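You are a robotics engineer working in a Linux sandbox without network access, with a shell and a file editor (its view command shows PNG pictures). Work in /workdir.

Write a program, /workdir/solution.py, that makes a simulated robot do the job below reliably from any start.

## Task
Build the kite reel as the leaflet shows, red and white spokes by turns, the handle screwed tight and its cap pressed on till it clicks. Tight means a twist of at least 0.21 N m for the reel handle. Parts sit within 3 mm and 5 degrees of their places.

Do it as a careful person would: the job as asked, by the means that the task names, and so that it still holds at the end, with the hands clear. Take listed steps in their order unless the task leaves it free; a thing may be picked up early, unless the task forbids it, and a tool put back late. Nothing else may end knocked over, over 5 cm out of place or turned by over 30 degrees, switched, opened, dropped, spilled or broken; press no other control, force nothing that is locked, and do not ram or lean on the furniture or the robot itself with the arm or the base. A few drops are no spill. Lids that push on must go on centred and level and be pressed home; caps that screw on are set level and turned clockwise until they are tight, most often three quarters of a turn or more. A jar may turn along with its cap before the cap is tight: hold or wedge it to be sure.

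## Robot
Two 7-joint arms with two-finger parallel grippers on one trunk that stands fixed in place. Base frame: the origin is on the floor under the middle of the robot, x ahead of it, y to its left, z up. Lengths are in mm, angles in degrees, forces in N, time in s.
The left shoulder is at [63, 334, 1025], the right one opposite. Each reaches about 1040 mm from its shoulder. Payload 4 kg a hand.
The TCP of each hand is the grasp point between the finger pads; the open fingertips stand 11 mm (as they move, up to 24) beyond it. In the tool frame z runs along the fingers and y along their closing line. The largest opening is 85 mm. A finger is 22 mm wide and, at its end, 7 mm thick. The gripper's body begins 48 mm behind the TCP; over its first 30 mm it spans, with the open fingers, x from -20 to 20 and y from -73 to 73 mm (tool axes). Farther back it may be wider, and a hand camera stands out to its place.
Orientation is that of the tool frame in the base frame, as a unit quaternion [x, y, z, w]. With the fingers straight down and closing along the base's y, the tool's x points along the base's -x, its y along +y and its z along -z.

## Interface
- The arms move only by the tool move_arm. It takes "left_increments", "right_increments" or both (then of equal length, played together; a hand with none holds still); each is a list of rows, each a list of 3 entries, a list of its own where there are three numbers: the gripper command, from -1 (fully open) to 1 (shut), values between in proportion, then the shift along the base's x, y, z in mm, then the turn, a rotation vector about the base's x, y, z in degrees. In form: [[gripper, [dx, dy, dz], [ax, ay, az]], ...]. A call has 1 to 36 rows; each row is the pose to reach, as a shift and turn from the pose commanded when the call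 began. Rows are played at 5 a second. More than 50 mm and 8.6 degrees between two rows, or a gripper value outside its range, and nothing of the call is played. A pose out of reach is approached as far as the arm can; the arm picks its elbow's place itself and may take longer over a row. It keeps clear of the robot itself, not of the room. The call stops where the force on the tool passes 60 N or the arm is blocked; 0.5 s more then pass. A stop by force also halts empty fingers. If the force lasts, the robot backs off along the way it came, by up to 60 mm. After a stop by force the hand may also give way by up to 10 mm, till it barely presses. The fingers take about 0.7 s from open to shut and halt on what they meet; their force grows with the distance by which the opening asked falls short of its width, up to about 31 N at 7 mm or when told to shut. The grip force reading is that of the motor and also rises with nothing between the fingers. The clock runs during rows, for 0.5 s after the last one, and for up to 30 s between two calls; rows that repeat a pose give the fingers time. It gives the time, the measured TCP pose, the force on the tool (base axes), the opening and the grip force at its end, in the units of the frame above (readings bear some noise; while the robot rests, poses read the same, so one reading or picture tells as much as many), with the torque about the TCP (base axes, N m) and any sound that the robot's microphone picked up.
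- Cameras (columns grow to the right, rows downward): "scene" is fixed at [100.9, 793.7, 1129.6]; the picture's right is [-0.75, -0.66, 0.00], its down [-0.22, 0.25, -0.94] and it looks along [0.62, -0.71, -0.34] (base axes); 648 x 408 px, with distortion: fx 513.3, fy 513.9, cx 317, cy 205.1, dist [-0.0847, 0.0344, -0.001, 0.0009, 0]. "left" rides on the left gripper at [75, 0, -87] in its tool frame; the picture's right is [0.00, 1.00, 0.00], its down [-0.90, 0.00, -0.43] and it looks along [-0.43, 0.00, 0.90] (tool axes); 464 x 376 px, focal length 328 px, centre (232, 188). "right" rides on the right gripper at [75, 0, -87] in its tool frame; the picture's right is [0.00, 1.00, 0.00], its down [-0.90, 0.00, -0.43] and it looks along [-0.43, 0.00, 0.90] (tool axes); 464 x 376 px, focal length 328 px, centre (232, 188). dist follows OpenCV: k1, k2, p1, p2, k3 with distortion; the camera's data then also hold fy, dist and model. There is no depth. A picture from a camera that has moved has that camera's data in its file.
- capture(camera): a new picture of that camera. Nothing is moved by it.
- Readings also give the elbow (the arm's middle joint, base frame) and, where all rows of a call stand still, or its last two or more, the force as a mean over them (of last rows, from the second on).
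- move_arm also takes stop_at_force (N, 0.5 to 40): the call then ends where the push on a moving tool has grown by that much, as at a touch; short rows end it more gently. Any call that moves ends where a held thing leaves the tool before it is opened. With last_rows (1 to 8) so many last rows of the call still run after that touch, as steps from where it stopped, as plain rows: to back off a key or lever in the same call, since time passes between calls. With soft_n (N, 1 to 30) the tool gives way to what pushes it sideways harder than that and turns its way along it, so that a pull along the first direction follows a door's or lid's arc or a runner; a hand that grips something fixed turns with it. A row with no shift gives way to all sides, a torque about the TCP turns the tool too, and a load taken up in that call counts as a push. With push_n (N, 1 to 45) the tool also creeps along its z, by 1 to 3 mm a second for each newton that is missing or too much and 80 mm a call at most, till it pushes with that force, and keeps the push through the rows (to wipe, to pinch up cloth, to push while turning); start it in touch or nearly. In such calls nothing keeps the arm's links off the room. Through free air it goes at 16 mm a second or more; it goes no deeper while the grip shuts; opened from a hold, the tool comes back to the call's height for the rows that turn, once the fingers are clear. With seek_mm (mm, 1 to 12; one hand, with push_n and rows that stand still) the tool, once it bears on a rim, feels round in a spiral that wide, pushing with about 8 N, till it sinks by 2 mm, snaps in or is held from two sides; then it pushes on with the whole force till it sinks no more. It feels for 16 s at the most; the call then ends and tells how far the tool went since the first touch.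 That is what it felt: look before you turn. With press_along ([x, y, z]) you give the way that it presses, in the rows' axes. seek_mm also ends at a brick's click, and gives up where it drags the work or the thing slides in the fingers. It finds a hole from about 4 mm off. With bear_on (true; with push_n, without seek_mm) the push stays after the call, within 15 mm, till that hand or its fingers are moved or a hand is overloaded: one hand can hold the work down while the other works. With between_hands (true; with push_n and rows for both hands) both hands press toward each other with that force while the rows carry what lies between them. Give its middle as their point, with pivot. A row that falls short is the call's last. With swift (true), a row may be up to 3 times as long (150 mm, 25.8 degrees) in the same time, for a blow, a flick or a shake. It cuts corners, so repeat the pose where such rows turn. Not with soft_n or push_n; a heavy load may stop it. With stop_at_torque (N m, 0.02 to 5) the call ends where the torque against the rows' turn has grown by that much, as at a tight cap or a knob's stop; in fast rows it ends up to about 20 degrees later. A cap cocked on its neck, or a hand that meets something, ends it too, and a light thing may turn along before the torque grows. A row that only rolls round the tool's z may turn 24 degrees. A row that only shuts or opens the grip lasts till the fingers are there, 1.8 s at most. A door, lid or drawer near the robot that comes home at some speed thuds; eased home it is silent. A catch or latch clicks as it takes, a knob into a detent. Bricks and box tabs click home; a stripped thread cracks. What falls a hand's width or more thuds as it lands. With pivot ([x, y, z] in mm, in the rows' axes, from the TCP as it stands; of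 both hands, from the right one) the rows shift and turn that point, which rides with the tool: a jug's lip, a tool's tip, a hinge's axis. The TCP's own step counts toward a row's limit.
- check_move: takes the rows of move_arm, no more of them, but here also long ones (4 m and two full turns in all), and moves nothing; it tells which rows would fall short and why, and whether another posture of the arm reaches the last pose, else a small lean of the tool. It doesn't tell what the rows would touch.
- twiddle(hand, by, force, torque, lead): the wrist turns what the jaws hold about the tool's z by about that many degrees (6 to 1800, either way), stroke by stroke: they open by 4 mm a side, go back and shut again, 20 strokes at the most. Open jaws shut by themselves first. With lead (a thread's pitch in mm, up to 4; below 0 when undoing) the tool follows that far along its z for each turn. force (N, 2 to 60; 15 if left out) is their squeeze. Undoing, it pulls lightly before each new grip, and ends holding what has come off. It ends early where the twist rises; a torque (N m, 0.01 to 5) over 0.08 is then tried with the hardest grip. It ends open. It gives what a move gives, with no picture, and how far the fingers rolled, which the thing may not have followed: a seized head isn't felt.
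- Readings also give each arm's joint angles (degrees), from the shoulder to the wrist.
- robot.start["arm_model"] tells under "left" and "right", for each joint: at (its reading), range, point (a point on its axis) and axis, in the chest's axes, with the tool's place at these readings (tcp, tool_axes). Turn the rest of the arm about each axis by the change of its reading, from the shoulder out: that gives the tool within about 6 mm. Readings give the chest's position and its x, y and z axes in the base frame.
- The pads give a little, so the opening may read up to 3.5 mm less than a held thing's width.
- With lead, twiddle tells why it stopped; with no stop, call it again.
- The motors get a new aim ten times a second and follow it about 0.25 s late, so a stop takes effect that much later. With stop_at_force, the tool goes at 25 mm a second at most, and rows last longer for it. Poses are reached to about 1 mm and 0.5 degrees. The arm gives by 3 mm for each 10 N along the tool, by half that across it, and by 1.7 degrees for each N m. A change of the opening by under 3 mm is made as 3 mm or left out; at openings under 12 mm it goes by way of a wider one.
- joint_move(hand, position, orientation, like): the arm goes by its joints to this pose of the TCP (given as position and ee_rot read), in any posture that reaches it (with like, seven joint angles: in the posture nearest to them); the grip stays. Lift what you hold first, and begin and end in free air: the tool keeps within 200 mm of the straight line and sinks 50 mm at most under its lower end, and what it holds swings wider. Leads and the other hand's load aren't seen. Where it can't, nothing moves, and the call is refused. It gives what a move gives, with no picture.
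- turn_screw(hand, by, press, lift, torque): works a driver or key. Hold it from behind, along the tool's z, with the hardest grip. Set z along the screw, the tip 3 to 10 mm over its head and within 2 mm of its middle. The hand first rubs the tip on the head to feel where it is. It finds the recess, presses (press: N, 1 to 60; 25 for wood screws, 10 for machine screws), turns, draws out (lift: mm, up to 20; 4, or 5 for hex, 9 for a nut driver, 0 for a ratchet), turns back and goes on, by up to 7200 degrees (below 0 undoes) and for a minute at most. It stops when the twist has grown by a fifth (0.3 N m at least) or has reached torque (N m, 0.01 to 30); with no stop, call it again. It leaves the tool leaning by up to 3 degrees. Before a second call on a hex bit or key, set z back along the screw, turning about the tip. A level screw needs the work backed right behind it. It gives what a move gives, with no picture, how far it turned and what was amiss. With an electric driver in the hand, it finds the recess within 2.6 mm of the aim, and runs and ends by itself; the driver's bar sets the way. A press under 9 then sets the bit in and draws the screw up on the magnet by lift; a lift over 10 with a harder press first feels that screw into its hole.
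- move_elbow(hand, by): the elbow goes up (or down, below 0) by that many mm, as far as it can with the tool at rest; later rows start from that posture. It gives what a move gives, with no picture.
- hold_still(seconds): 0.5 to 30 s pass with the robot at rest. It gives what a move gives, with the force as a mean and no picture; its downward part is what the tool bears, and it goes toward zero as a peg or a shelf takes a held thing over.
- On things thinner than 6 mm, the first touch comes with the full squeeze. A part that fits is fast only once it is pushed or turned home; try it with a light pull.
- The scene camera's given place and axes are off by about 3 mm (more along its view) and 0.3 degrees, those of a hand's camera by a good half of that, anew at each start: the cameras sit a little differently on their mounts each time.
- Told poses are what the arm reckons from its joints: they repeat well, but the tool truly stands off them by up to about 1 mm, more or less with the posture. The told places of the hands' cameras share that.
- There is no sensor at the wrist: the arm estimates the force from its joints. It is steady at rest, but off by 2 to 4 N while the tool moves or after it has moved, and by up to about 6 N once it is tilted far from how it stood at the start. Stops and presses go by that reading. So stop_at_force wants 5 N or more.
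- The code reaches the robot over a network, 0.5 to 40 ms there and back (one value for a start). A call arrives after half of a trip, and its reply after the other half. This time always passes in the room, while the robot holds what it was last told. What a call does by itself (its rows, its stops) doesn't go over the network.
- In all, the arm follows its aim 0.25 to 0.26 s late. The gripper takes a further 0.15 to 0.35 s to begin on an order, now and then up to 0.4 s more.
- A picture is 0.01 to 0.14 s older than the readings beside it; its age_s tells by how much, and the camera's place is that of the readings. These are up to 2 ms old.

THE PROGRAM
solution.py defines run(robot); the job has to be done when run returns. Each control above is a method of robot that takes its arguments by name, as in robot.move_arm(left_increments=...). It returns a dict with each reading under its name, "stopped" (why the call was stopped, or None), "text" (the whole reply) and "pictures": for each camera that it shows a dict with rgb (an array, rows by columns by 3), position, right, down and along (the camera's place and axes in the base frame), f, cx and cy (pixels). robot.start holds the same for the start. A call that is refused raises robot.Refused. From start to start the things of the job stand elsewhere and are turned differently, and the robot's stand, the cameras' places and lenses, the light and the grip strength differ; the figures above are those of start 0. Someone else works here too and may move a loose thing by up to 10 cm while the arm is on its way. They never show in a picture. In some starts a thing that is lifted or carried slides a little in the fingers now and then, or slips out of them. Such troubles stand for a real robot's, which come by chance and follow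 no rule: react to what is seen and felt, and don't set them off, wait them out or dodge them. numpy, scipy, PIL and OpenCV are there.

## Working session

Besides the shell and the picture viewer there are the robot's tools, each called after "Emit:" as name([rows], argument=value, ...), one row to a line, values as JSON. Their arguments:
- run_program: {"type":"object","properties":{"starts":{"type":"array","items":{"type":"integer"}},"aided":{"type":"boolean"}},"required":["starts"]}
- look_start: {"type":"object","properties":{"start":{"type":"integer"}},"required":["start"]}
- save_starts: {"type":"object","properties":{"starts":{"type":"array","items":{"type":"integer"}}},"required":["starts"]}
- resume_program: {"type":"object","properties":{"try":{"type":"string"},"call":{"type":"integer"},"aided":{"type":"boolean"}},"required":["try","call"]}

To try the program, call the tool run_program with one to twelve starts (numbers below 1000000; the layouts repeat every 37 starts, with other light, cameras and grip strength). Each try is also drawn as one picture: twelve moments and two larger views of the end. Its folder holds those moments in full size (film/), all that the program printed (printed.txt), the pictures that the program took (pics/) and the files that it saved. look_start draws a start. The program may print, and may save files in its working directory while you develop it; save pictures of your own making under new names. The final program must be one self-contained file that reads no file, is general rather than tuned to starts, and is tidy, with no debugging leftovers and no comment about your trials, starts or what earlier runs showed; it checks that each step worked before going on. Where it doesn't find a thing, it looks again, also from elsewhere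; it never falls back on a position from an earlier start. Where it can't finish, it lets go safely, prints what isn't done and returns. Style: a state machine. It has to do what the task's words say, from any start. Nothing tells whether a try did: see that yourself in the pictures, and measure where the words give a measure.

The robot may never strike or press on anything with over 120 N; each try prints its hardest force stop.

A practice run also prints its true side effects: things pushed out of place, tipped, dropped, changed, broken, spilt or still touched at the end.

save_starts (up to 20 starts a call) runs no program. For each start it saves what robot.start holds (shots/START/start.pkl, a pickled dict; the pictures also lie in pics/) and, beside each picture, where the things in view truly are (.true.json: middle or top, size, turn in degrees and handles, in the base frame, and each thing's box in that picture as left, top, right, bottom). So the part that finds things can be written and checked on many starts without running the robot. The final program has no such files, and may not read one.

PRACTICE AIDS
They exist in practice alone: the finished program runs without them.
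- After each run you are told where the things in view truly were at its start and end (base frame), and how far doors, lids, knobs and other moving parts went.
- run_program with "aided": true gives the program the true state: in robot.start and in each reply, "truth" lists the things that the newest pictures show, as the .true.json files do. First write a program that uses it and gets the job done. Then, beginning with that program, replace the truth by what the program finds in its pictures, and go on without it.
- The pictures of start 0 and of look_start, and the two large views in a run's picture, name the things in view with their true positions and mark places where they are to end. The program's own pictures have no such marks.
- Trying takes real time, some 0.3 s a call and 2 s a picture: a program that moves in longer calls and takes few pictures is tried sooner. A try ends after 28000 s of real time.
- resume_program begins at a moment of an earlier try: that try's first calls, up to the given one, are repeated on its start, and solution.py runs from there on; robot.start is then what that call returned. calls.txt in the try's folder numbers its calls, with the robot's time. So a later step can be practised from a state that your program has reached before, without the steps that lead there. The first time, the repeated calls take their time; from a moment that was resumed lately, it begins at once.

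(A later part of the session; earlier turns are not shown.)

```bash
        """The cheapest (pose of the thing, grip, opening, goal) for taking the thing to one of
        the goals, which come with costs of their own; None if there is no way."""
        best = (np.inf, None)
        for tilt in tilts:
            ways = sorted(self.picks(arm, thing, tilt), key=lambda way: way[0])
            for (cost, pose, grip, gap), (extra, goal) in itertools.product(ways[:2], goals):
                cost += extra + 0.3 * abs(tilt - tilts[0])
                if cost - 14 < best[0]:
                    cost += self.placing(arm, thing, grip.inverse(), goal, spins, lift)[0]
                    if cost < best[0]:
                        best = (cost, (pose, grip, gap, goal))
        return best[1]

    def is_clear(self, arm, tool, obstacles):
        margin = 22.0 if arm.load is None else 6.0 if arm.load.shape is BASE else 12.0
        if min(*self.headroom(tool, arm.gap), self.room(tool, arm.gap, obstacles)) < margin:
            return False
        if arm.load is None:
            return True
        load = Thing(arm.load.shape, tool * arm.hold)
        skin = load.skin
        return min(load.distances(obstacles).min(),
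                   (skin[:, 2] - self.bench.ground(skin)).min()) > margin

    def way(self, arm, goal):
        """Poses, a row apart, that lead over everything to the goal or to a clear place above
        it: first up, then across, then down."""
        obstacles = self.bench.obstacles(arm.load)
        line = [arm.pose] + arm.route(goal, 20.0)
        heights = []
        for pose in line:
            lift = 0.0
            while lift < 300 and not self.is_clear(arm, pose.moved(UP * lift), obstacles):
                lift += 8.0
            heights.append(pose.p[2] + lift)
        padded = np.pad(heights, 1, 'edge')
        tops = np.max([padded[:-2], padded[1:-1], padded[2:]], 0)
        tops = np.minimum(np.maximum.accumulate(tops), np.maximum.accumulate(tops[::-1])[::-1])
        for i in range(1, len(tops)):
            tops[i] = max(tops[i], tops[i - 1] - 32)
            tops[-1 - i] = max(tops[-1 - i], tops[-i] - 32)
        across = [Pose([*pose.p[:2], top], pose.R) for pose, top in zip(line, tops)]
        up, down = tops[0] - arm.pose.p[2], heights[-1] - tops[-1]
        return ([arm.pose.moved(UP * z) for z in np.linspace(0, up, int(up / 20) + 2)[1:-1]] + across
                + [across[-1].moved(UP * z) for z in np.linspace(0, down, int(-down / 20) + 2)[1:]])
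EOF
python3 - <<'EOF'
s=open('/workdir/src/p4.py').read()
s=s.replace("""                            + 1.5 * (-grip.into(UP * shape.grip_height)[2] + 2 * 0) * -1)""","""                            + 1.5 * grip.into(UP * shape.grip_height)[2])""")
open('/workdir/src/p4.py','w').write(s)
EOF
cat > p5.py <<'EOF'


# ---------------------------------------------------------------- the job

AXLE_TIP = 137.0
SEATS = {HUB: 15.0, DISC: 80.0, BEARING: 103.0, COLLAR: 112.0, HANDLE: 124.0, CAP: 214.0}
THREAD_LENGTH = 6.0
ANY_SPIN = np.arange(0, 360, 15)
HOLE_SPINS = np.arange(0, 360, 60)
UPRIGHT_TILTS = (0, 12, -12, 25, -25)


class Job:
    """The state machine. A state does its step, checks it and names the next state."""

    TRIES = 7

    def __init__(self, robot):
        self.bench = Bench()
        self.planner = Planner(self.bench)
        self.left, self.right = Arm(robot, 'left'), Arm(robot, 'right')
        self.steps = {
            'survey': self.survey,
            'disc with axle': self.bring_base,
            'hub': lambda: self.fit_on_axle(HUB, drop=9.0),
            **{f'red spoke {n + 1}': functools.partial(self.fit_spoke, RED_SPOKE, 2 * n)
               for n in range(3)},
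            **{f'white spoke {n + 1}': functools.partial(self.fit_spoke, WHITE_SPOKE, 2 * n + 1)
               for n in range(3)},
            'drilled disc': lambda: self.fit_on_axle(DISC),
            'ball bearing': lambda: self.fit_on_axle(BEARING, drop=2.0),
            'brass collar': lambda: self.fit_on_axle(COLLAR),
            'handle set on': self.set_handle_on,
            'handle run down': self.run_handle_down,
            'handle tight': self.tighten_handle,
            'cap': self.press_cap_on,
            'last look': self.check_reel}

    def run(self):
        states = list(self.steps)
        state, faults = states[0], dict.fromkeys(states, 0)
        while state != 'done':
            try:
                if faults[state]:
                    self.recover()
                following = self.steps[state]()
                state = following or (states + ['done'])[states.index(state) + 1]
            except (Fault, self.left.robot.Refused) as fault:
                print(f'{state}: {fault}')
                faults[state] += 1
                if faults[state] >= self.TRIES:
                    print('not done:', ', '.join(states[states.index(state):]))
                    break
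        else:
            print('the kite reel is built')
        self.finish()

    # ---- moving about

    def other(self, arm):
        return self.right if arm is self.left else self.left

    def parking(self, arm):
        return Pose(arm.shoulder + [380, np.sign(arm.shoulder[1]) * 170, 10], tool_axes(0))

    def park(self, arm):
        if flat_distance(arm.pose.p, self.parking(arm).p) > 20:
            self.travel(arm, self.parking(arm), alone=False)

    def travel(self, arm, goal, alone=True):
        """Takes the hand over everything to the goal, or as low above it as is clear."""
        if alone and abs(goal.p[1] - self.other(arm).pose.p[1]) < 400:
            self.park(self.other(arm))
        poses = self.planner.way(arm, goal)
        turning = np.linalg.norm(turn_of(goal.R @ arm.pose.R.T)) > 60
        if not (turning or abs(arm.joints[4]) > 80) or arm.reaches(poses):
            arm.play(poses)
            return
        arm.go(self.airy(arm, arm.pose, arm.pose.R), 20.0)
        arm.swing_to(self.airy(arm, goal, goal.R))
        arm.play(self.planner.way(arm, goal))

    def airy(self, arm, pose, R):
        """A pose in reach, high above the parts, over or short of the given one."""
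        high = Pose([*pose.p[:2], self.bench.board_top + 290], R)
        inward = -heading(arm.azimuth(pose.p))
        options = [high.moved(inward * back) for back in (0, 40, 80, 120)]
        return next((option for option in options if arm.strain(option) < np.inf), options[-1])

    def view_of(self, arm, point, yaw, tilt, distance):
        """The hand's pose from which its camera has the point a little above the middle."""
        axes = tool_axes(yaw, tilt)
        return Pose(point - axes @ np.array([75 - 0.33 * distance, 0, distance - 87]), axes)

    def look_from_two_sides(self, point, arm=None):
        arms = [arm] if arm else sorted((self.left, self.right),
                                        key=lambda arm: flat_distance(arm.shoulder, point))
        for arm in arms:
            facing = arm.azimuth(point)
            for tilt in (20, 35):
                poses = [self.view_of(arm, point, facing, tilt, 250).turned(
                    turn(heading(facing) * swing), point) for swing in (-22, 22)]
                if arm.strain(*poses) < np.inf and arm.load is None:
                    self.travel(arm, poses[0])
                    arm.open_to(arm.OPEN)
                    views = [arm.look()]
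                    self.travel(arm, poses[1])
                    return views + [arm.look()]
        return []

    def look_over_table(self, shift=(0, 0)):
        views = []
        for arm, ys in ((self.right, (-420, -230, -40)), (self.left, (160, 360, 560))):
            if arm.load is not None:
                continue
            poses = [Pose([565 + shift[0], y + shift[1], self.bench.board_top + 276], tool_axes(0, 25))
                     for y in ys]
            poses = [pose for pose in poses if arm.strain(pose) < np.inf]
            if self.bench.board is None:
                arm.swing_to(poses[0])
            else:
                self.travel(arm, poses[0])
            arm.open_to(arm.OPEN)
            for pose in poses:
                arm.go(pose)
                views.append(arm.look())
            arm.go(self.parking(arm))
        return views

    # ---- finding things

    def survey(self):
        bench, views = self.bench, []
        bench.board = None
        for arm in (self.left, self.right):
            arm.swing_to(self.parking(arm))
        for shift in ((0, 0), (90, 95)):
            views += self.look_over_table(shift)
            bench.find_discs(views)
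            for shape in (RED_SPOKE, WHITE_SPOKE):
                bench.find([thing for thing in bench.things if thing.shape is shape], views)
            if len(bench.known()) >= 8:
                break
        bench.place_board()
        for thing in bench.known():
            bench.settle(thing)
        for shape in (BEARING, CAP, HANDLE, HUB, COLLAR):
            things = [bench.one(shape)]
            bench.find(things, views) or bench.find(things, views, usual=False)
        for arm, disc in ((self.right, bench.disc), (self.left, bench.base)):
            self.locate(disc)
            self.calibrate(arm, disc)
        for view in views:
            view.camera = view.told * getattr(self, view.side).mount_error
        for thing in bench.known(bench.base, bench.disc):
            thing.pose = fit_pose(thing.views, thing, bench.known(thing), [4, 4, 1, 0.3, 0.3, 1], 5)
        bench.place_board()
        for thing in bench.known():
            bench.settle(thing)

    def calibrate(self, arm, disc):
        """Finds how the camera sits on the hand, from views of a disc with the wrist rolled."""
        facing = arm.azimuth(disc.middle)
        options = [tool_axes(facing, tilt) for tilt in (0, 10, 20, 30)]
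        options = [Pose(disc.pose.p - 225 * axes[:, 2], axes) for axes in options]
        above = min(options, key=lambda pose: arm.strain(pose) + 0.1 * angle_between(pose.axis, -UP))
        self.travel(arm, above * Pose([0, 0, 0], turn([0, 0, -100])))
        views = [arm.look()]
        for _ in range(2):
            arm.roll(100)
            arm.stay()
            views.append(arm.look())
        others, level = self.bench.known(disc), Pose([*disc.pose.p[:2], self.bench.board_top], disc.pose.R)

        def place(x, view):
            return nudge(level, x[6:], np.zeros(3)), view.told * Pose(x[:3], turn(x[3:6]))

        x = fit_edges(views, disc, others, place, [3, 3, 3, 0.3, 0.3, 0.2, 5, 5, 0.1, 0.1, 0.1, 2], 9.0)
        mount_error, model = Pose(x[:3], turn(x[3:6])), Thing(disc.shape, place(x, views[0])[0])
        for view in views:
            view.camera = view.told * mount_error
        if min(judge([view], model, others) for view in views) < self.bench.SURE:
            disc.last_seen, disc.pose = disc.middle, None
            raise Fault(f'the {disc.shape.name} was not where it had been seen')
        arm.mount_error, disc.pose = mount_error, model.pose
        self.calibration = x

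    def lose(self, thing):
        thing.last_seen, thing.pose = thing.middle, None

    def spot(self, thing, views):
        if thing.shape.holes:
            self.bench.find_discs(views)
        elif not self.bench.find([thing], views):
            self.bench.find([thing], views, usual=False)
        return thing.pose is not None

    def locate(self, thing):
        """Makes sure that a loose thing's place is known: looks near where it was last seen,
        then all over the table."""
        if thing.pose is not None:
            return
        if thing.last_seen is not None:
            near = np.array([*thing.last_seen[:2], self.bench.board_top + 20])
            if self.spot(thing, self.look_from_two_sides(near)):
                return
        for shift in ((0, 0), (90, 95), (110, -60)):
            if self.spot(thing, self.look_over_table(shift)):
                return
        raise Fault(f'the {thing.shape.name} was not found')

    def study(self, thing):
        """Measures height and slope of a thing that does not simply stand on the board."""
        bench = self.bench
        inside = bench.beyond_board(thing.middle) < -min(thing.shape.size + 5, 40)
        if inside and thing.lean < 5 and abs(thing.pose.p[2] - bench.board_top) < 3:
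            return
        views = self.look_from_two_sides(thing.middle)
        if views:
            score, pose = bench.refine(thing, thing.pose, views, views[0])
            if score < bench.SURE:
                self.lose(thing)
                if not self.spot(thing, views):
                    raise Fault(f'the {thing.shape.name} was not where it had been seen')
            else:
                thing.pose, thing.views = pose, views
                bench.settle(thing)

    def watch_reel(self, view):
        """Updates the reel's place from the view, where it may have been moved to."""
        bench = self.bench
        if bench.follow_reel(view):
            return
        deck = bench.disc if bench.disc.seat else bench.base
        before = bench.base.pose
        hits = sweep(view, deck.shape, [np.eye(3)], 2.5, deck.pose.p[2], deck.middle, 130)
        for _, pose in sorted(hits, key=lambda hit: -hit[0])[:3]:
            bench.set_reel(before.moved((pose.p - deck.pose.p) * [1, 1, 0]))
            if bench.follow_reel(view):
                if deck is bench.base:
                    bench.count_holes(view)
                raise Fault('the reel has been moved')
            bench.set_reel(before)
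        raise Fault('the reel is not to be seen')

    def look_at_reel(self):
        arm, bench = self.left, self.bench
        top = max(thing.skin[:, 2].max() for thing in [bench.base, *bench.fitted()])
        axes = tool_axes(arm.azimuth(bench.base.middle), 8)
        pose = Pose([*bench.base.pose.p[:2], top + 50], axes).moved(-25 * axes[:, 0] * [1, 1, 0])
        self.travel(arm, pose)
        view = arm.look()
        self.watch_reel(view)
        return view

    # ---- taking and putting

    def pick(self, arm, thing, pose, grip, gap):
        """Takes the thing, which is looked at again from above and between the fingers."""
        bench, shape = self.bench, thing.shape
        thing.pose = pose
        if arm.gap < gap - 2 or arm.gap > gap + 4:
            arm.open_to(gap)
        self.travel(arm, (pose * grip).moved(UP * 30))
        view = arm.look()
        if not bench.follow(thing, view):
            self.lose(thing)
            self.spot(thing, [view])
            raise Fault(f'the {shape.name} was not where it had been seen')
        if flat_distance(thing.pose.p, pose.p) > 9:
            raise Fault(f'the {shape.name} has moved')
        grasp = thing.pose * grip
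        arm.go(Pose([*grasp.p[:2], arm.pose.p[2]], grasp.R))
        if arm.feel_to(grasp, force=9.0):
            if arm.pose.p[2] > grasp.p[2] + 2:
                raise Fault(f'the fingers met something above the {shape.name}')
            arm.rise(2.5)
        view = arm.look()
        found = bench.follow(thing, view, reach=6.0)
        miss = arm.pose.into((thing.pose * grip).p)
        if not found or abs(miss[0]) > 3.5 or abs(miss[1]) > 5:
            raise Fault(f'the {shape.name} is not between the fingers')
        if np.abs(miss[:2]).max() > 1.2:
            arm.go(Pose([*(thing.pose * grip).p[:2], arm.pose.p[2]], arm.pose.R))
        arm.shut()
        if abs(arm.gap - shape.width) > 3:
            raise Fault(f'the fingers did not close on the {shape.name}')
        hold = arm.pose.inverse() * thing.pose
        held_at = hold.out(UP * shape.grip_height)
        hold = hold.turned(turn_onto(hold.axis, hold.axis * [1, 0, 1]), held_at)
        thing.pose = arm.pose * hold.moved(held_at * [0, -1, 0])
        arm.take(thing)

    def let_go(self, arm):
        arm.open_to(arm.load.shape.width + 14)

    def hand_pose(self, arm, goal, spins, lift):
        tool = self.planner.placing(arm, arm.load, arm.hold, goal, spins, lift)[1]
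        if tool is None:
            raise Fault(f'no way to bring the {arm.load.shape.name} to its place')
        return tool

    def put_down(self, arm, goal, spins=ANY_SPIN):
        thing = arm.load
        self.travel(arm, self.hand_pose(arm, goal, spins, 30))
        arm.measure_hold(arm.look())
        tool = self.hand_pose(arm, goal, spins, 30)
        self.travel(arm, tool)
        if not arm.feel_to(tool.moved(UP * 4)):
            arm.feel_to(tool.moved(UP * -9), force=7.0, step=1.5)
        miss = arm.pose.p[2] - tool.p[2]
        if miss > 10:
            raise Fault(f'the {thing.shape.name} met something on its way down')
        self.let_go(arm)
        thing.views = []
        self.bench.settle(thing)

    def free_goals(self, thing, attitude, reach=610.0, near=None):
        """A few (cost, pose) of free places for the thing, well in reach of the left hand."""
        shape = thing.shape
        lying = abs(attitude[2, 2]) < 0.5
        spots, room = self.bench.free_spots(thing, shape.size if lying else shape.radius)
        near = thing.middle if near is None else near
        wanted = 15 if shape.holes else 55
        far = np.linalg.norm(spots[:, :2] - self.left.shoulder[:2], axis=1) - reach
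        costs = (0.6 * np.maximum(wanted - room, 0) + 0.25 * np.maximum(far, 0)
                 + 0.03 * np.linalg.norm(spots[:, :2] - near[:2], axis=1))
        costs[(room < 6) | (far > 75)] = np.inf
        goals = []
        while len(goals) < 4 and costs.min() < np.inf:
            best = spots[costs.argmin()]
            goals.append((costs.min(), resting_pose(shape, attitude, best)))
            costs[np.linalg.norm(spots - best, axis=1) < 45] = np.inf
        return goals

    def relay(self, thing):
        """Puts the thing, upright if it can stand, where the left hand can take it."""
        lying = abs(thing.lean - 90) < 45
        choices = []
        if thing.shape not in (RED_SPOKE, WHITE_SPOKE) or not lying:
            choices.append((np.eye(3), (75, 62) if lying else UPRIGHT_TILTS, ANY_SPIN))
        if lying:
            choices += [(lying_attitude(yaw), (90, -90, 110, -110, 70, -70), (0, 180))
                        for yaw in (70, -70)]
        arms = sorted((self.left, self.right), key=lambda arm: flat_distance(arm.shoulder, thing.middle))
        for (attitude, tilts, spins), arm in itertools.product(choices, arms):
            plan = self.planner.plan(arm, thing, tilts, self.free_goals(thing, attitude), spins, 40)
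            if plan is not None:
                self.pick(arm, thing, *plan[:3])
                self.put_down(arm, plan[3], spins)
                return
        raise Fault(f'no way to take the {thing.shape.name}')

    def fetch(self, thing, goal, tilts, spins, lift):
        """Gets the thing into the left hand, held so that it can be brought to the goal."""
        if self.left.load is thing:
            return
        for _ in range(4):
            self.locate(thing)
            self.study(thing)
            plan = self.planner.plan(self.left, thing, tilts, [(0.0, goal)], spins, lift)
            if plan is not None:
                self.pick(self.left, thing, *plan[:3])
                return
            self.relay(thing)
        raise Fault(f'the {thing.shape.name} could not be brought into reach')

    # ---- fitting parts

    def line_up(self, seat, height, spins):
        """Brings the load over its seat, by this height, and lines it up by a picture."""
        arm = self.left
        above = Pose(UP * height)
        for _ in range(3):
            tool = self.hand_pose(arm, self.bench.base.pose * seat, spins, height)
            if flat_distance(tool.p, arm.pose.p) > 6 or angle_between(tool.R[0], arm.pose.R[0]) > 6:
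                self.travel(arm, above * tool)
                view = arm.look()
                arm.measure_hold(view)
                self.watch_reel(view)
            else:
                break
        return self.hover(seat, height)

    def seated_hand(self, seat):
        """The hand's pose that seats its load, with no more spin than that takes."""
        arm = self.left
        goal = self.bench.base.pose * seat
        spin = bearing_of(goal.R.T @ turn_onto(arm.load.pose.axis, UP) @ arm.load.pose.R[:, 0])
        if arm.load.shape.holes:
            spin -= wrap(spin, 60)
        return goal * Pose([0, 0, 0], turn([0, 0, spin])) * arm.hold.inverse()

    def hover(self, seat, height):
        arm = self.left
        goal = self.seated_hand(seat).moved(UP * height)
        if arm.pose.p[2] > goal.p[2] + 25:
            arm.go(Pose([*goal.p[:2], arm.pose.p[2]], goal.R))
            if arm.feel_to(goal):
                raise Fault(f'the {arm.load.shape.name} met something above its place')
            view = arm.look()
            arm.measure_hold(view)
            self.watch_reel(view)
        tool = self.seated_hand(seat)
        if arm.pose.p[2] > tool.p[2] + height + 2:
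            arm.go(tool.moved(UP * (height + 2)), 5.0)
        arm.aim(tool.moved(UP * height))
        return tool

    def insert(self, seat, entry, spins, drop=0.0, slack=2.0):
        """Lowers the load, which enters at this height above its seat, until it is home, or is
        to drop the rest of the way. A load that stays up is lined up anew, then felt in."""
        arm = self.left
        for attempt in range(3):
            tool = self.line_up(seat, entry + 4, spins)
            stages = [(max(entry - 5, drop), 1.5), (drop + 3, 5.0), (drop - 2.5 * (drop < 5), 1.5)]
            for height, step in stages:
                goal = tool.moved(UP * height)
                if arm.pose.p[2] > goal.p[2] + 1 and arm.feel_to(goal, force=9.0, step=step):
                    break
            if arm.pose.p[2] - tool.p[2] > drop + slack and attempt > 0:
                arm.stay(3, push_n=12.0, seek_mm=4.0, press_along=[0, 0, -1])
                if drop + slack < arm.pose.p[2] - tool.p[2] < entry - 3:
                    arm.feel_to(Pose([*arm.pose.p[:2], tool.p[2] + drop - 1], arm.pose.R), force=12.0)
            self.depth = arm.pose.p[2] - tool.p[2]
            if arm.pose.p[2] - tool.p[2] < drop + slack:
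                return
            print(f'the {arm.load.shape.name} stays {arm.pose.p[2] - tool.p[2]:.1f} mm above its seat')
            arm.go(Pose([*arm.pose.p[:2], tool.p[2] + entry + 8], arm.pose.R), 8.0)
            view = arm.look()
            arm.measure_hold(view)
            self.watch_reel(view)
        raise Fault(f'the {arm.load.shape.name} does not go home')

    def seat_miss(self, thing, seat, view):
        """How far above its seat the view shows the thing; infinite if it is not there."""
        others = self.bench.known(thing)
        model = Thing(thing.shape, self.bench.base.pose * seat)
        before = model.pose.p
        model.pose = fit_pose([view], model, others, [0.3, 0.3, 3, 0.3, 0.3, 1], 6.0)
        self.seen = (judge([view], model, others), model.pose.p - before)
        return model.pose.p[2] - before[2] if self.seen[0] > self.bench.LIKELY else np.inf

    def confirm(self, thing, seat):
        """Lets go, backs off and makes sure by a picture that the thing sits in its place."""
        arm = self.left
        self.let_go(arm)
        thing.seat = seat
        self.bench.set_reel(self.bench.base.pose)
        if abs(self.seat_miss(thing, seat, self.look_at_reel())) > 2.5:
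            thing.seat = None
            self.lose(thing)
            raise Fault(f'the {thing.shape.name} does not sit in its place')

    def fit(self, thing, seat, entry, tilts, spins, drop=0.0):
        goal = (self.bench.base.pose * seat).moved(UP * drop)
        self.fetch(thing, goal, tilts, spins, entry + 15 - drop)
        self.insert(seat, entry, spins, drop)
        self.confirm(thing, seat)

    # ---- the steps

    def bring_base(self):
        base, arm = self.bench.base, self.left
        self.locate(base)
        if arm.load is base or flat_distance(base.pose.p, arm.shoulder) > 648:
            goals = self.free_goals(base, base.pose.R)
            if arm.load is None:
                plan = self.planner.plan(arm, base, UPRIGHT_TILTS, goals, ANY_SPIN, 20)
                if plan is None:
                    raise Fault('no way to bring the disc with the axle into reach')
                self.pick(arm, base, *plan[:3])
            self.put_down(arm, goals[0][1], [bearing_of(goals[0][1].R.T @ base.pose.R[:, 0])])
            self.look_at_reel()
            return 'disc with axle'
        return None

    def fit_on_axle(self, shape, drop=0.0):
        height = SEATS[shape]
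        self.fit(self.bench.one(shape), Pose(UP * height), AXLE_TIP - height, UPRIGHT_TILTS,
                 HOLE_SPINS if shape.holes else ANY_SPIN, drop)

    def fit_spoke(self, shape, hole):
        loose = [thing for thing in self.bench.things if thing.shape is shape and thing.seat is None]
        thing = min(loose, key=lambda thing: -1 if thing is self.left.load or thing.pose is None
                    else flat_distance(thing.middle, self.bench.base.middle))
        seat = Pose(SPOKE_CIRCLE * heading(60 * hole) + UP * 5)
        self.fit(thing, seat, 10.0, (*UPRIGHT_TILTS, 50, 62, 75), ANY_SPIN)

    def set_handle_on(self):
        handle, seat = self.bench.one(HANDLE), Pose(UP * (SEATS[HANDLE] + THREAD_LENGTH))
        entry = AXLE_TIP - seat.p[2]
        self.fetch(handle, self.bench.base.pose * seat, (0,), ANY_SPIN, entry + 15)
        self.insert(seat, entry, ANY_SPIN)
        self.left.open_to(HANDLE.width + 12)
        handle.seat = seat

    def take_handle(self, roll):
        """Puts the open left hand round the handle, its wrist rolled to this angle."""
        arm, handle = self.left, self.bench.one(HANDLE)
        held_at = handle.pose.out(UP * (HANDLE.grip_height + HANDLE.grip_depth))
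        goal = Pose(held_at, turn_onto(arm.pose.axis, -UP) @ arm.pose.R)
        if flat_distance(arm.pose.p, held_at) > 5 or abs(arm.pose.p[2] - held_at[2]) > 12:
            arm.open_to(HANDLE.width + 24)
            goal = Pose(held_at, tool_axes(arm.azimuth(held_at)))
            self.travel(arm, goal)
            self.watch_reel(arm.look())
            if arm.feel_to(Pose([*handle.pose.p[:2], held_at[2]], goal.R)):
                raise Fault('the fingers met the handle')
        arm.roll(roll - arm.joints[6])
        arm.aim(Pose([*handle.pose.p[:2], held_at[2]], turn_onto(arm.pose.axis, -UP) @ arm.pose.R), 0.7)

    def handle_height(self):
        """Looks at the reel and the handle from where the open hand stands. Gives how far the
        handle has still to go down, and how far the reel has turned."""
        bench, handle = self.bench, self.bench.one(HANDLE)
        view, before = self.left.look(), bench.base.pose
        self.watch_reel(view)
        miss = self.seat_miss(handle, handle.seat, view)
        if miss == np.inf:
            raise Fault('the handle is not to be seen on the axle')
        handle.seat = handle.seat.moved(UP * miss)
        bench.set_reel(bench.base.pose)
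        return handle.seat.p[2] - SEATS[HANDLE], turn_of(bench.base.pose.R @ before.R.T)[2]

    def run_handle_down(self):
        """Turns the handle clockwise, stroke by stroke, until the reel turns along with it."""
        arm = self.left
        for _ in range(10):
            self.take_handle(-135)
            arm.shut()
            arm.roll(270)
            arm.open_to(HANDLE.width + 12)
            to_go, turned = self.handle_height()
            self.progress = (to_go, turned)
            if to_go < 1.5 and abs(turned) > 8:
                return
        raise Fault('the handle does not go down')

    def hold_reel(self):
        """Presses a fingertip of the right hand on the upper disc, so that it cannot turn."""
        arm, disc = self.right, self.bench.disc
        facing = arm.azimuth(disc.middle)
        axes = tool_axes(facing, 60)
        spot = disc.pose.out(UP * DISC.holes[1]) - 70 * heading(facing)
        touch = Pose(spot - axes @ [-11, 0, finger_length(0)], axes)
        arm.shut()
        self.travel(arm, touch.moved(UP * 15 - 80 * heading(facing)), alone=False)
        arm.go(touch.moved(UP * 15), 15.0)
        if not arm.feel_to(touch.moved(UP * -8), force=7.0, step=2.0):
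            raise Fault('the right hand found nothing to hold down')
        arm.stay(6, push_n=28.0, bear_on=True, press_along=[0, 0, -1])

    def release_reel(self):
        arm = self.right
        arm.send([[arm.command, [0, 0, z], [0, 0, 0]] for z in (10, 20, 30)])
        arm.go(arm.pose.moved(-80 * heading(arm.azimuth(arm.pose.p))), 20.0)
        self.park(arm)

    def tighten_handle(self):
        """With the reel held down, twists the handle until the pads slip on it."""
        arm = self.left
        across = arm.posture(Pose(arm.pose.p, tool_axes(self.right.azimuth(arm.pose.p))))[0][6]
        self.take_handle(across - 16)
        self.hold_reel()
        twists = []
        for _ in range(8):
            arm.shut()
            loaded = []
            for _ in range(4):
                arm.roll(8)
                loaded.append(arm.torque[2])
            arm.open_to(HANDLE.width + 12)
            free = [arm.torque[2]]
            to_go, turned = self.handle_height()
            self.take_handle(across - 16)
            twists.append((np.mean(loaded), np.mean(free), turned))
            self.progress = (to_go, turned, loaded, free)
            if len(twists) >= 3:
                break
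        self.release_reel()

    def press_cap_on(self):
        arm, cap, seat = self.left, self.bench.one(CAP), Pose(UP * SEATS[CAP])
        entry = SEATS[HANDLE] + HANDLE.height - SEATS[CAP]
        if arm.load is None:
            arm.rise(45)
        self.fetch(cap, self.bench.base.pose * seat, UPRIGHT_TILTS, ANY_SPIN, entry + 15)
        tool = self.line_up(seat, entry + 4, ANY_SPIN)
        arm.feel_to(tool.moved(UP * -7), force=20.0, step=1.5)
        self.depth = arm.pose.p[2] - tool.p[2], arm.text
        self.confirm(cap, seat)

    def check_reel(self):
        pass

    def recover(self):
        for arm in (self.right, self.left):
            if arm.load is None and arm.pose.p[2] < self.bench.board_top + 240:
                if arm.command > 0 and arm.gap > 3:
                    arm.open_to(arm.gap + 14)

    def finish(self):
        for arm in (self.left, self.right):
            self.park(arm)


def run(robot):
    Job(robot).run()
EOF
cd ..; cat > devhook.py <<'EOF'


# ======== development logging (not part of the final program)
import pickle as _pk, time as _tm, traceback as _tb
np.set_printoptions(precision=1,suppress=True,linewidth=220)
_SH={'reel disc with axle':BASE,'reel hub':HUB,'drilled reel disc':DISC,'ball bearing':BEARING,'brass collar':COLLAR,'red spoke':RED_SPOKE,'white spoke':WHITE_SPOKE,'reel handle':HANDLE,'handle cap':CAP}
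_S=dict(truth=[],calls=0,clock=0,views=[],job=None)
class _R:
    def __init__(s,r): s.r=r; s.start=r.start; s.Refused=r.Refused
    def __getattr__(s,n):
        f=getattr(s.r,n)
        def g(**k):
            _S['calls']+=1
            r=f(**k)
            if r.get('truth'): _S['truth']=r['truth']
            _S['clock']=r.get('clock',_S['clock'])
            t=r['text']
            if 'heard' in t: print('      #%d'%_S['calls'],[l for l in t.split('\n') if 'heard' in l])
            if r.get('stopped') and 'as much as was asked' not in r['stopped']: print('      #%d'%_S['calls'],r['stopped'][:150])
            if n=='check_move' and 'short' in t: print('      #%d'%_S['calls'],t[:200])
            if n=='joint_move' and _S['calls']>14: print('      #%d joint_move'%_S['calls'])
            return r
        return g
def _err(t):
    L=[x for x in _S['truth'] if _SH.get(x['name']) is t.shape]
    if t.pose is None: return 'lost'
    if not L: return t.middle
    x=min(L,key=lambda x:np.linalg.norm(np.array(x['centre'])-t.middle))
    return 'err%s lean %.1f/%s'%(t.middle-x['centre'],t.lean,x['tilt'])+(' spin %.1f'%wrap(bearing_of(t.pose.R[:,0])-x['yaw'],60) if t.shape.holes else '')
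def _wrap(cls,name,after=None,before=None):
    f=getattr(cls,name)
    def g(s,*a,**k):
        if before: print('   #%d'%_S['calls'],name,before(s,*a,**k))
        r=f(s,*a,**k)
        if after:
            m=after(s,r,*a,**k)
            if m is not None: print('   #%d'%_S['calls'],name,m)
        return r
    setattr(cls,name,g)
def _look(s,v):
    j=_S['job']
    _S['views'].append(dict(n=_S['calls'],side=s.side,tool=(s.pose.p,s.pose.R),gap=s.gap,mount=(s.mount_error.p,s.mount_error.R),truth=_S['truth'],load=s.load and j.bench.things.index(s.load),
        things=[None if t.pose is None else (t.pose.p,t.pose.R) for t in j.bench.things],seats=[t.seat is not None for t in j.bench.things],board=j.bench.board and (j.bench.board.p,j.bench.board.R)))
_wrap(Arm,'look',_look)
exec(open('/workdir/devlog.py').read()) if False else None
EOF
sed -i '$d' devhook.py; cat >> devhook.py <<'EOF'
_wrap(Job,'calibrate',lambda s,r,arm,d:(arm.side,np.round(s.calibration,2).tolist(),_err(d)))
_wrap(Job,'study',lambda s,r,t:'%s %s'%(t.shape.name,_err(t)) if t.shape in (CAP,HANDLE,HUB) or t.lean>3 else None)
_wrap(Job,'pick',lambda s,r,arm,t,*a:'%s %s at %s tilt %.0f J7 %.0f gap %.1f hold %s %s'%(arm.side,t.shape.name,arm.pose.p,angle_between(arm.pose.axis,-UP),arm.joints[6],arm.gap,arm.hold.p,_err(t)))
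_wrap(Arm,'measure_hold',lambda s,r,v:'x %s judge %.2f -> %.2f hold %s %s'%(*s.hold_fit,s.hold.p,_err(s.load)))
_wrap(Job,'watch_reel',lambda s,r,v:'%s %.1f %s'%(s.bench.base.pose.p,bearing_of(s.bench.base.pose.R[:,0]),_err(s.bench.base)))
_wrap(Job,'insert',lambda s,r,*a,**k:'depth %.1f F %s'%(s.depth,s.left.force))
_wrap(Job,'put_down',lambda s,r,arm,g,*a:'%s %s'%(arm.pose.p,g.p))
_wrap(Job,'seat_miss',lambda s,r,t,*a:'%s %.2f %s'%(t.shape.name,*s.seen))
_wrap(Job,'handle_height',lambda s,r:'%.1f %.1f '%r+str([(x['yaw'],x['centre']) for x in _S['truth'] if x['name'] in('reel handle','reel disc with axle')]))
_wrap(Job,'locate',lambda s,r,t:None,None)
_wrap(Job,'spot',lambda s,r,t,v:'%s %s'%(t.shape.name,_err(t)))
_wrap(Arm,'roll',lambda s,r,a,**k:'%.2f'%s.torque[2] if a==8 else None)
def run(robot):
    j=_S['job']=Job(_R(robot)); t0=_tm.time()
    for n,f in list(j.steps.items()):
        def g(n=n,f=f):
            print('== %s #%d t=%.0f real=%.0f'%(n,_S['calls'],_S['clock'],_tm.time()-t0))
            _pk.dump(_S['views'],open('views.pkl','wb'))
            return f()
        j.steps[n]=g
    try: j.run()
    except Exception: print(_tb.format_exc())
    print('end #%d t=%.0f real=%.0f'%(_S['calls'],_S['clock'],_tm.time()-t0))
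    _pk.dump(_S['views'],open('views.pkl','wb'))
EOF
cat > build.sh <<'EOF'
cd /workdir; if [ "$1" = final ]; then cat src/p[0-9].py > solution.py; else cat src/p[0-9].py devhook.py > solution.py; fi; python3 -c "exec(open('solution.py').read())"
EOF
sh build.sh; cat > t.py <<'EOF'
from dev import *
d=pickle.load(open('shots/0/start.pkl','rb'))
class R: start=d
for name,V,T in dataset('runs/019*/data.pkl'): pass
D=pickle.load(open('runs/019_start111/data.pkl','rb'))
for x in D[:4]:
    a=Arm(R,x['hand']); print(a.posture(Pose(x['pos'],Rotation.from_quat(x['rot']).as_matrix())),x['joints'])
print(a.posture(Pose([567.1, 93.0, 871.8],tool_axes(40,60))),[44.1, 44.4, 6.8, 117.6, 5.0, -42.0, -7.2])
EOF
python3 t.py
```

```text
(array([-31.33,  20.02,   0.  ,  92.37, -17.45,  47.31,  40.69]), np.float64(1.1626430540498665)) [-41.0, 21.4, -13.0, 91.1, -10.3, 46.7, 35.1]
(array([ -3.91,  12.26,   0.  , 103.19,  -2.43,  39.8 ,   5.55]), np.float64(0.1595536566546082)) [-14.5, 13.3, -12.0, 102.3, 2.2, 40.0, 2.2]
(array([ 25.43,  16.85,   0.  ,  97.34,  15.75,  43.77, -34.72]), np.float64(1.009340232267486)) [16.5, 17.5, -10.5, 96.9, 20.3, 44.6, -37.8]
(array([ 12.93,  13.4 ,   0.  , 101.76,   8.32,  40.74, -18.07]), np.float64(0.5277950616332037)) [6.1, 14.1, 24.8, 101.9, -19.2, 42.6, 28.5]
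(array([-40.48,  44.53,   0.  , 117.27,   0.63, -41.81,  -0.23]), np.float64(0.0170518512431494)) [44.1, 44.4, 6.8, 117.6, 5.0, -42.0, -7.2]
```

```bash
cd /workdir && ls && wc -l src/*.py devhook.py && cat src/p1.py
```

```text
base.py
build.sh
cal0.pkl
dev.py
devhook.py
exp.py
geo.py
last.sh
mont.py
pics
runs
shots
solution.py
src
start0
t.py
tab.py
tab2.py
v
  276 src/p1.py
  291 src/p2.py
  229 src/p3.py
  299 src/p4.py
  609 src/p5.py
   68 devhook.py
 1772 total
"""Builds the kite reel: hub, spokes, drilled disc, bearing, collar, handle and cap.

Every part is a turned shape that is found and measured by fitting its outline to the
pictures of the hand cameras. The left hand assembles. The right hand passes it what lies
too far off and holds the reel while the handle is tightened. Units: mm, degrees, N.
"""
import functools
import itertools

import cv2
import numpy as np
from scipy.spatial.transform import Rotation

UP = np.array([0.0, 0.0, 1.0])


# ---------------------------------------------------------------- geometry

def unit(v):
    return v / np.maximum(np.linalg.norm(v, axis=-1, keepdims=True), 1e-9)


def turn(vector):
    """The rotation matrix of a rotation vector."""
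    return Rotation.from_rotvec(vector, degrees=True).as_matrix()


def turn_of(matrix):
    return Rotation.from_matrix(matrix).as_rotvec(degrees=True)


def turn_onto(a, b):
    """The least rotation that takes direction a to direction b."""
    normal = np.cross(a, b)
    if np.linalg.norm(normal) < 1e-9:
        normal = np.cross(a, [0.6, 0.8, 0.0]) * 1e-9
    return turn(unit(normal) * angle_between(a, b))


def angle_between(a, b):
    return np.degrees(np.arctan2(np.linalg.norm(np.cross(a, b)), np.dot(a, b)))


def heading(angle):
    return np.array([np.cos(np.radians(angle)), np.sin(np.radians(angle)), 0.0])


def bearing_of(v):
    return np.degrees(np.arctan2(v[1], v[0]))


def wrap(angle, period=360.0):
    return (angle + period / 2) % period - period / 2


def flat_distance(a, b):
    return float(np.hypot(a[0] - b[0], a[1] - b[1]))


class Pose:
    """A place p and axes R (as columns)."""

    def __init__(self, p, R=np.eye(3)):
        self.p, self.R = np.array(p, float), np.array(R, float)

    def __mul__(self, other):
        return Pose(self.out(other.p), self.R @ other.R)

    def inverse(self):
        return Pose(-self.p @ self.R, self.R.T)

    def out(self, points):
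        return np.asarray(points, float) @ self.R.T + self.p

    def into(self, points):
        return (points - self.p) @ self.R

    def moved(self, shift):
        return Pose(self.p + shift, self.R)

    def turned(self, rotation, about):
        return Pose(about + rotation @ (self.p - about), rotation @ self.R)

    @property
    def axis(self):
        return self.R[:, 2]


def ring(radius, height, angles):
    radius, height, angles = np.broadcast_arrays(radius, height, angles)
    return np.stack([radius * np.cos(angles), radius * np.sin(angles), height], -1)


class Shape:
    """A turned part. Its profile lists (radius, height, paint of the stretch that follows),
    out along the bottom, up the side and in over the top. grip gives the width between the
    pads, the height at which they hold, and how far that spot lies beyond the TCP."""

    GRAIN = 0.25
    BORDER = 4.0

    def __init__(self, name, profile, grip, holes=None, two_way=False):
        self.name, self.holes, self.two_way = name, holes, two_way
        self.width, self.grip_height, self.grip_depth = grip
        self.corners = np.array([row[:2] for row in profile], float)
        self.paints = [row[2] for row in profile]
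        self.runs = np.roll(self.corners, -1, 0) - self.corners
        self.normals = unit(self.runs[:, ::-1] * [1, -1])
        self.radius, self.height = self.corners.max(0)
        self.middle = UP * self.height / 2
        self.size = np.hypot(self.radius, self.height / 2)
        bend = (self.normals * np.roll(self.normals, 1, 0)).sum(1)
        self.creases = [bend[i] < 0.6 or paint != self.paints[i - 1]
                        for i, paint in enumerate(self.paints)]
        cells = (self.corners + [0, self.BORDER]) / self.GRAIN
        section = np.zeros((cells.max(0)[::-1] + self.BORDER / self.GRAIN).astype(int), np.uint8)
        cv2.fillPoly(section, [np.round(cells).astype(np.int32)], 1)
        self.section = cv2.erode(section, np.ones((3, 3), np.uint8)) > 0
        self.skin, self.skin_normals, self.skin_paints = self.cover(max(2.5, self.size / 14))

    def cover(self, spacing):
        """Points spread over the surface, with their normals and paints."""
        points, normals, paints = [], [], []
        for corner, run, normal, paint in zip(self.corners, self.runs, self.normals, self.paints):
            steps = int(np.ceil(np.linalg.norm(run) / spacing)) if paint not in (None, 'bore') else 0
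            for step in range(steps):
                radius, height = corner + run * (step + 0.5) / steps
                count = max(6, int(2 * np.pi * radius / spacing))
                angles = (np.arange(count) + step % 2 / 2) * 2 * np.pi / count
                points.append(ring(radius, height, angles))
                normals.append(ring(normal[0], normal[1], angles))
                paints += [paint] * count
        return np.concatenate(points), np.concatenate(normals), np.array(paints)

    def contains(self, points):
        rows = ((points[..., 2] + self.BORDER) / self.GRAIN + 0.5).astype(int)
        columns = (np.hypot(points[..., 0], points[..., 1]) / self.GRAIN + 0.5).astype(int)
        return self.section[np.clip(rows, 0, self.section.shape[0] - 1),
                            np.minimum(columns, self.section.shape[1] - 1)]

    def outline(self, eye, spacing, holes=True):
        """Points and tangents of the edges that an eye at this place could see, and the
        number of the edge that each lies on."""
        points, tangents, edges = [], [], []
        eye_radius, eye_angle = np.hypot(eye[0], eye[1]), np.arctan2(eye[1], eye[0])
        for i, ((radius, height), run) in enumerate(zip(self.corners, self.runs)):
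            normal = self.normals[i]
            if radius > 0:
                count = int(np.clip(2 * np.pi * radius / spacing, 12, 90))
                angles = np.arange(count) * 2 * np.pi / count
                outward = eye_radius * np.cos(angles - eye_angle) - radius
                before, after = (n[0] * outward + n[1] * (eye[2] - height) > 0
                                 for n in (self.normals[i - 1], normal))
                angles = angles[(before | after) if self.creases[i] else (before != after)]
                points.append(ring(radius, height, angles))
                tangents.append(ring(1.0, 0.0, angles + np.pi / 2))
                edges.append(np.full(len(angles), 2 * i))
            if normal[0] > 0.1:
                lean = normal[1] * (eye[2] - height) / normal[0]
                cosine = (radius - lean) / max(eye_radius, 1e-6)
                count = int(np.linalg.norm(run) / spacing + 0.5)
                if abs(cosine) < 1 and count:
                    share = (np.arange(count) + 0.5) / count
                    for angle in eye_angle + np.arccos(cosine) * np.array([-1, 1]):
                        points.append(ring(radius + run[0] * share, height + run[1] * share, angle))
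                        tangents.append(np.tile(unit(ring(run[0], run[1], angle)), (count, 1)))
                        edges.append(np.full(count, 2 * i + 1))
        if self.holes and holes:
            radius, height = self.holes
            angles = np.arange(12) * np.pi / 6
            for hole in range(6):
                points.append(ring(radius, height, angles) + SPOKE_CIRCLE * heading(60 * hole))
                tangents.append(ring(1.0, 0.0, angles + np.pi / 2))
                edges.append(np.full(12, -1))
        return np.concatenate(points), np.concatenate(tangents), np.concatenate(edges)


def disc_face(height):
    return [(0, 0, 'blue'), (85, 0, 'blue'), (85, height, 'blue'), (79.6, height, 'white'),
            (76, height, 'blue'), (47.4, height, 'white'), (43.8, height, 'blue'),
            (39.4, height, 'red'), (35.8, height, 'blue')]


def spoke_shape(colour):
    return Shape(colour + ' spoke', [
        (0, 0, 'wood'), (4.8, 0, 'wood'), (4.8, 10, colour), (9, 10, colour), (9, 75, colour),
        (4.8, 75, 'wood'), (4.8, 85, 'wood'), (0, 85, None)], grip=(18, 64, 13), two_way=True)


SPOKE_CIRCLE = 62.0
BASE = Shape('disc with axle', [
    *disc_face(15), (5, 15, 'steel'), (5, 137, 'steel'), (0, 137, None)],
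    grip=(10, 94, 5), holes=(5.5, 15))
DISC = Shape('drilled disc', [
    *disc_face(12), (21.8, 12, 'blue'), (21.8, 26, 'blue'), (15, 26, 'blue'), (15, 23, 'blue'),
    (5.5, 23, 'bore'), (0, 23, None)], grip=(43, 20, 16.5), holes=(5.8, 12))
HUB = Shape('hub', [
    (0, 0, 'dark'), (5.3, 0, 'wood'), (15, 0, 'wood'), (15, 65, 'wood'), (5.3, 65, 'dark'),
    (0, 65, None)], grip=(30, 54, 16), two_way=True)
RED_SPOKE, WHITE_SPOKE = spoke_shape('red'), spoke_shape('white')
BEARING = Shape('ball bearing', [
    (5.2, 0, 'steel'), (8.2, 0, 'seal'), (12.1, 0, 'steel'), (14.6, 0, 'steel'),
    (14.6, 9, 'steel'), (12.1, 9, 'seal'), (8.2, 9, 'steel'), (5.2, 9, 'bore')],
    grip=(29, 5, 20), two_way=True)
COLLAR = Shape('brass collar', [
    (5.2, 0, 'brass'), (10.2, 0, 'brass'), (10.2, 12, 'brass'), (5.2, 12, 'bore')],
    grip=(20, 6, 20), two_way=True)
HANDLE = Shape('handle', [
    (0, 15, 'bore'), (5, 15, 'bore'), (5, 0, 'brass'), (13.3, 0, 'brass'), (13.3, 19, 'brown'),
    (16, 30, 'brown'), (16, 85, 'brown'), (13.2, 91, 'brown'), (10, 91, 'wood'),
    (10, 99, 'wood'), (0, 99, None)], grip=(32, 67, 12))
CAP = Shape('cap', [
    (0, 9, 'bore'), (10, 9, 'bore'), (10, 0, 'red'), (16, 0, 'red'), (16, 10.5, 'red'),
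    (13.5, 13.5, 'red'), (9.5, 15.6, 'red'), (5, 16.7, 'red'), (0, 17, None)], grip=(32, 6, 19.5))
OVER = turn([180, 0, 0])


class Thing:
    """A part and what is known of where it is. Once fitted it has a seat on the reel."""

    def __init__(self, shape, pose=None):
        self.shape, self.pose = shape, pose
        self.seat = None
        self.last_seen = None
        self.views = []

    @property
    def middle(self):
        return self.pose.out(self.shape.middle)

    @property
    def skin(self):
        return self.pose.out(self.shape.skin)

    @property
    def lean(self):
        return angle_between(self.pose.axis, UP)

    def distances(self, points):
        """How far the points lie outside the cylinder that encloses the thing."""
        local = self.pose.into(points) - self.shape.middle
        beyond = np.stack([np.hypot(local[..., 0], local[..., 1]) - self.shape.radius,
                           np.abs(local[..., 2]) - self.shape.height / 2], -1)
        return np.linalg.norm(np.maximum(beyond, 0), axis=-1) + np.minimum(beyond.max(-1), 0)

    def overlaps(self, other):
        inner = self.middle + 0.7 * (self.skin - self.middle)
        return other.shape.contains(other.pose.into(inner)).mean() > 0.1


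def tool_axes(yaw, tilt=0.0):
    """Fingers down, the camera on the side of this yaw, the fingers swung toward it by tilt."""
    return turn([0, 0, yaw]) @ turn([0, -tilt, 0]) @ OVER


def finger_length(gap):
    return 24 - 13 * (gap / 85) ** 2.5


def hand_boxes(gap):
    """The hand as boxes (lowest and highest corner) in the tool frame, for y above 0."""
    inner, tip = gap / 2, finger_length(gap)
    return np.array([
        [[-11, inner, tip - 38], [11, inner + 7, tip]],
        [[-14, inner + 1, -50], [14, inner + 16, tip - 30]],
        [[-20, 0, -78], [20, max(64, inner + 31), -48]],
        [[-42, 0, -140], [42, 64, -78]],
        [[40, 0, -125], [102, 26, -72]],
        [[-48, 0, -330], [48, 48, -140]]], float)


def box_distances(points, boxes):
    """How far each point (tool frame) lies outside each box; below 0 inside."""
    mirrored = np.stack([points[..., 0], np.abs(points[..., 1]), points[..., 2]], -1)[..., None, :]
    beyond = np.maximum(boxes[:, 0] - mirrored, mirrored - boxes[:, 1])
    return np.linalg.norm(np.maximum(beyond, 0), axis=-1) + np.minimum(beyond.max(-1), 0)
```

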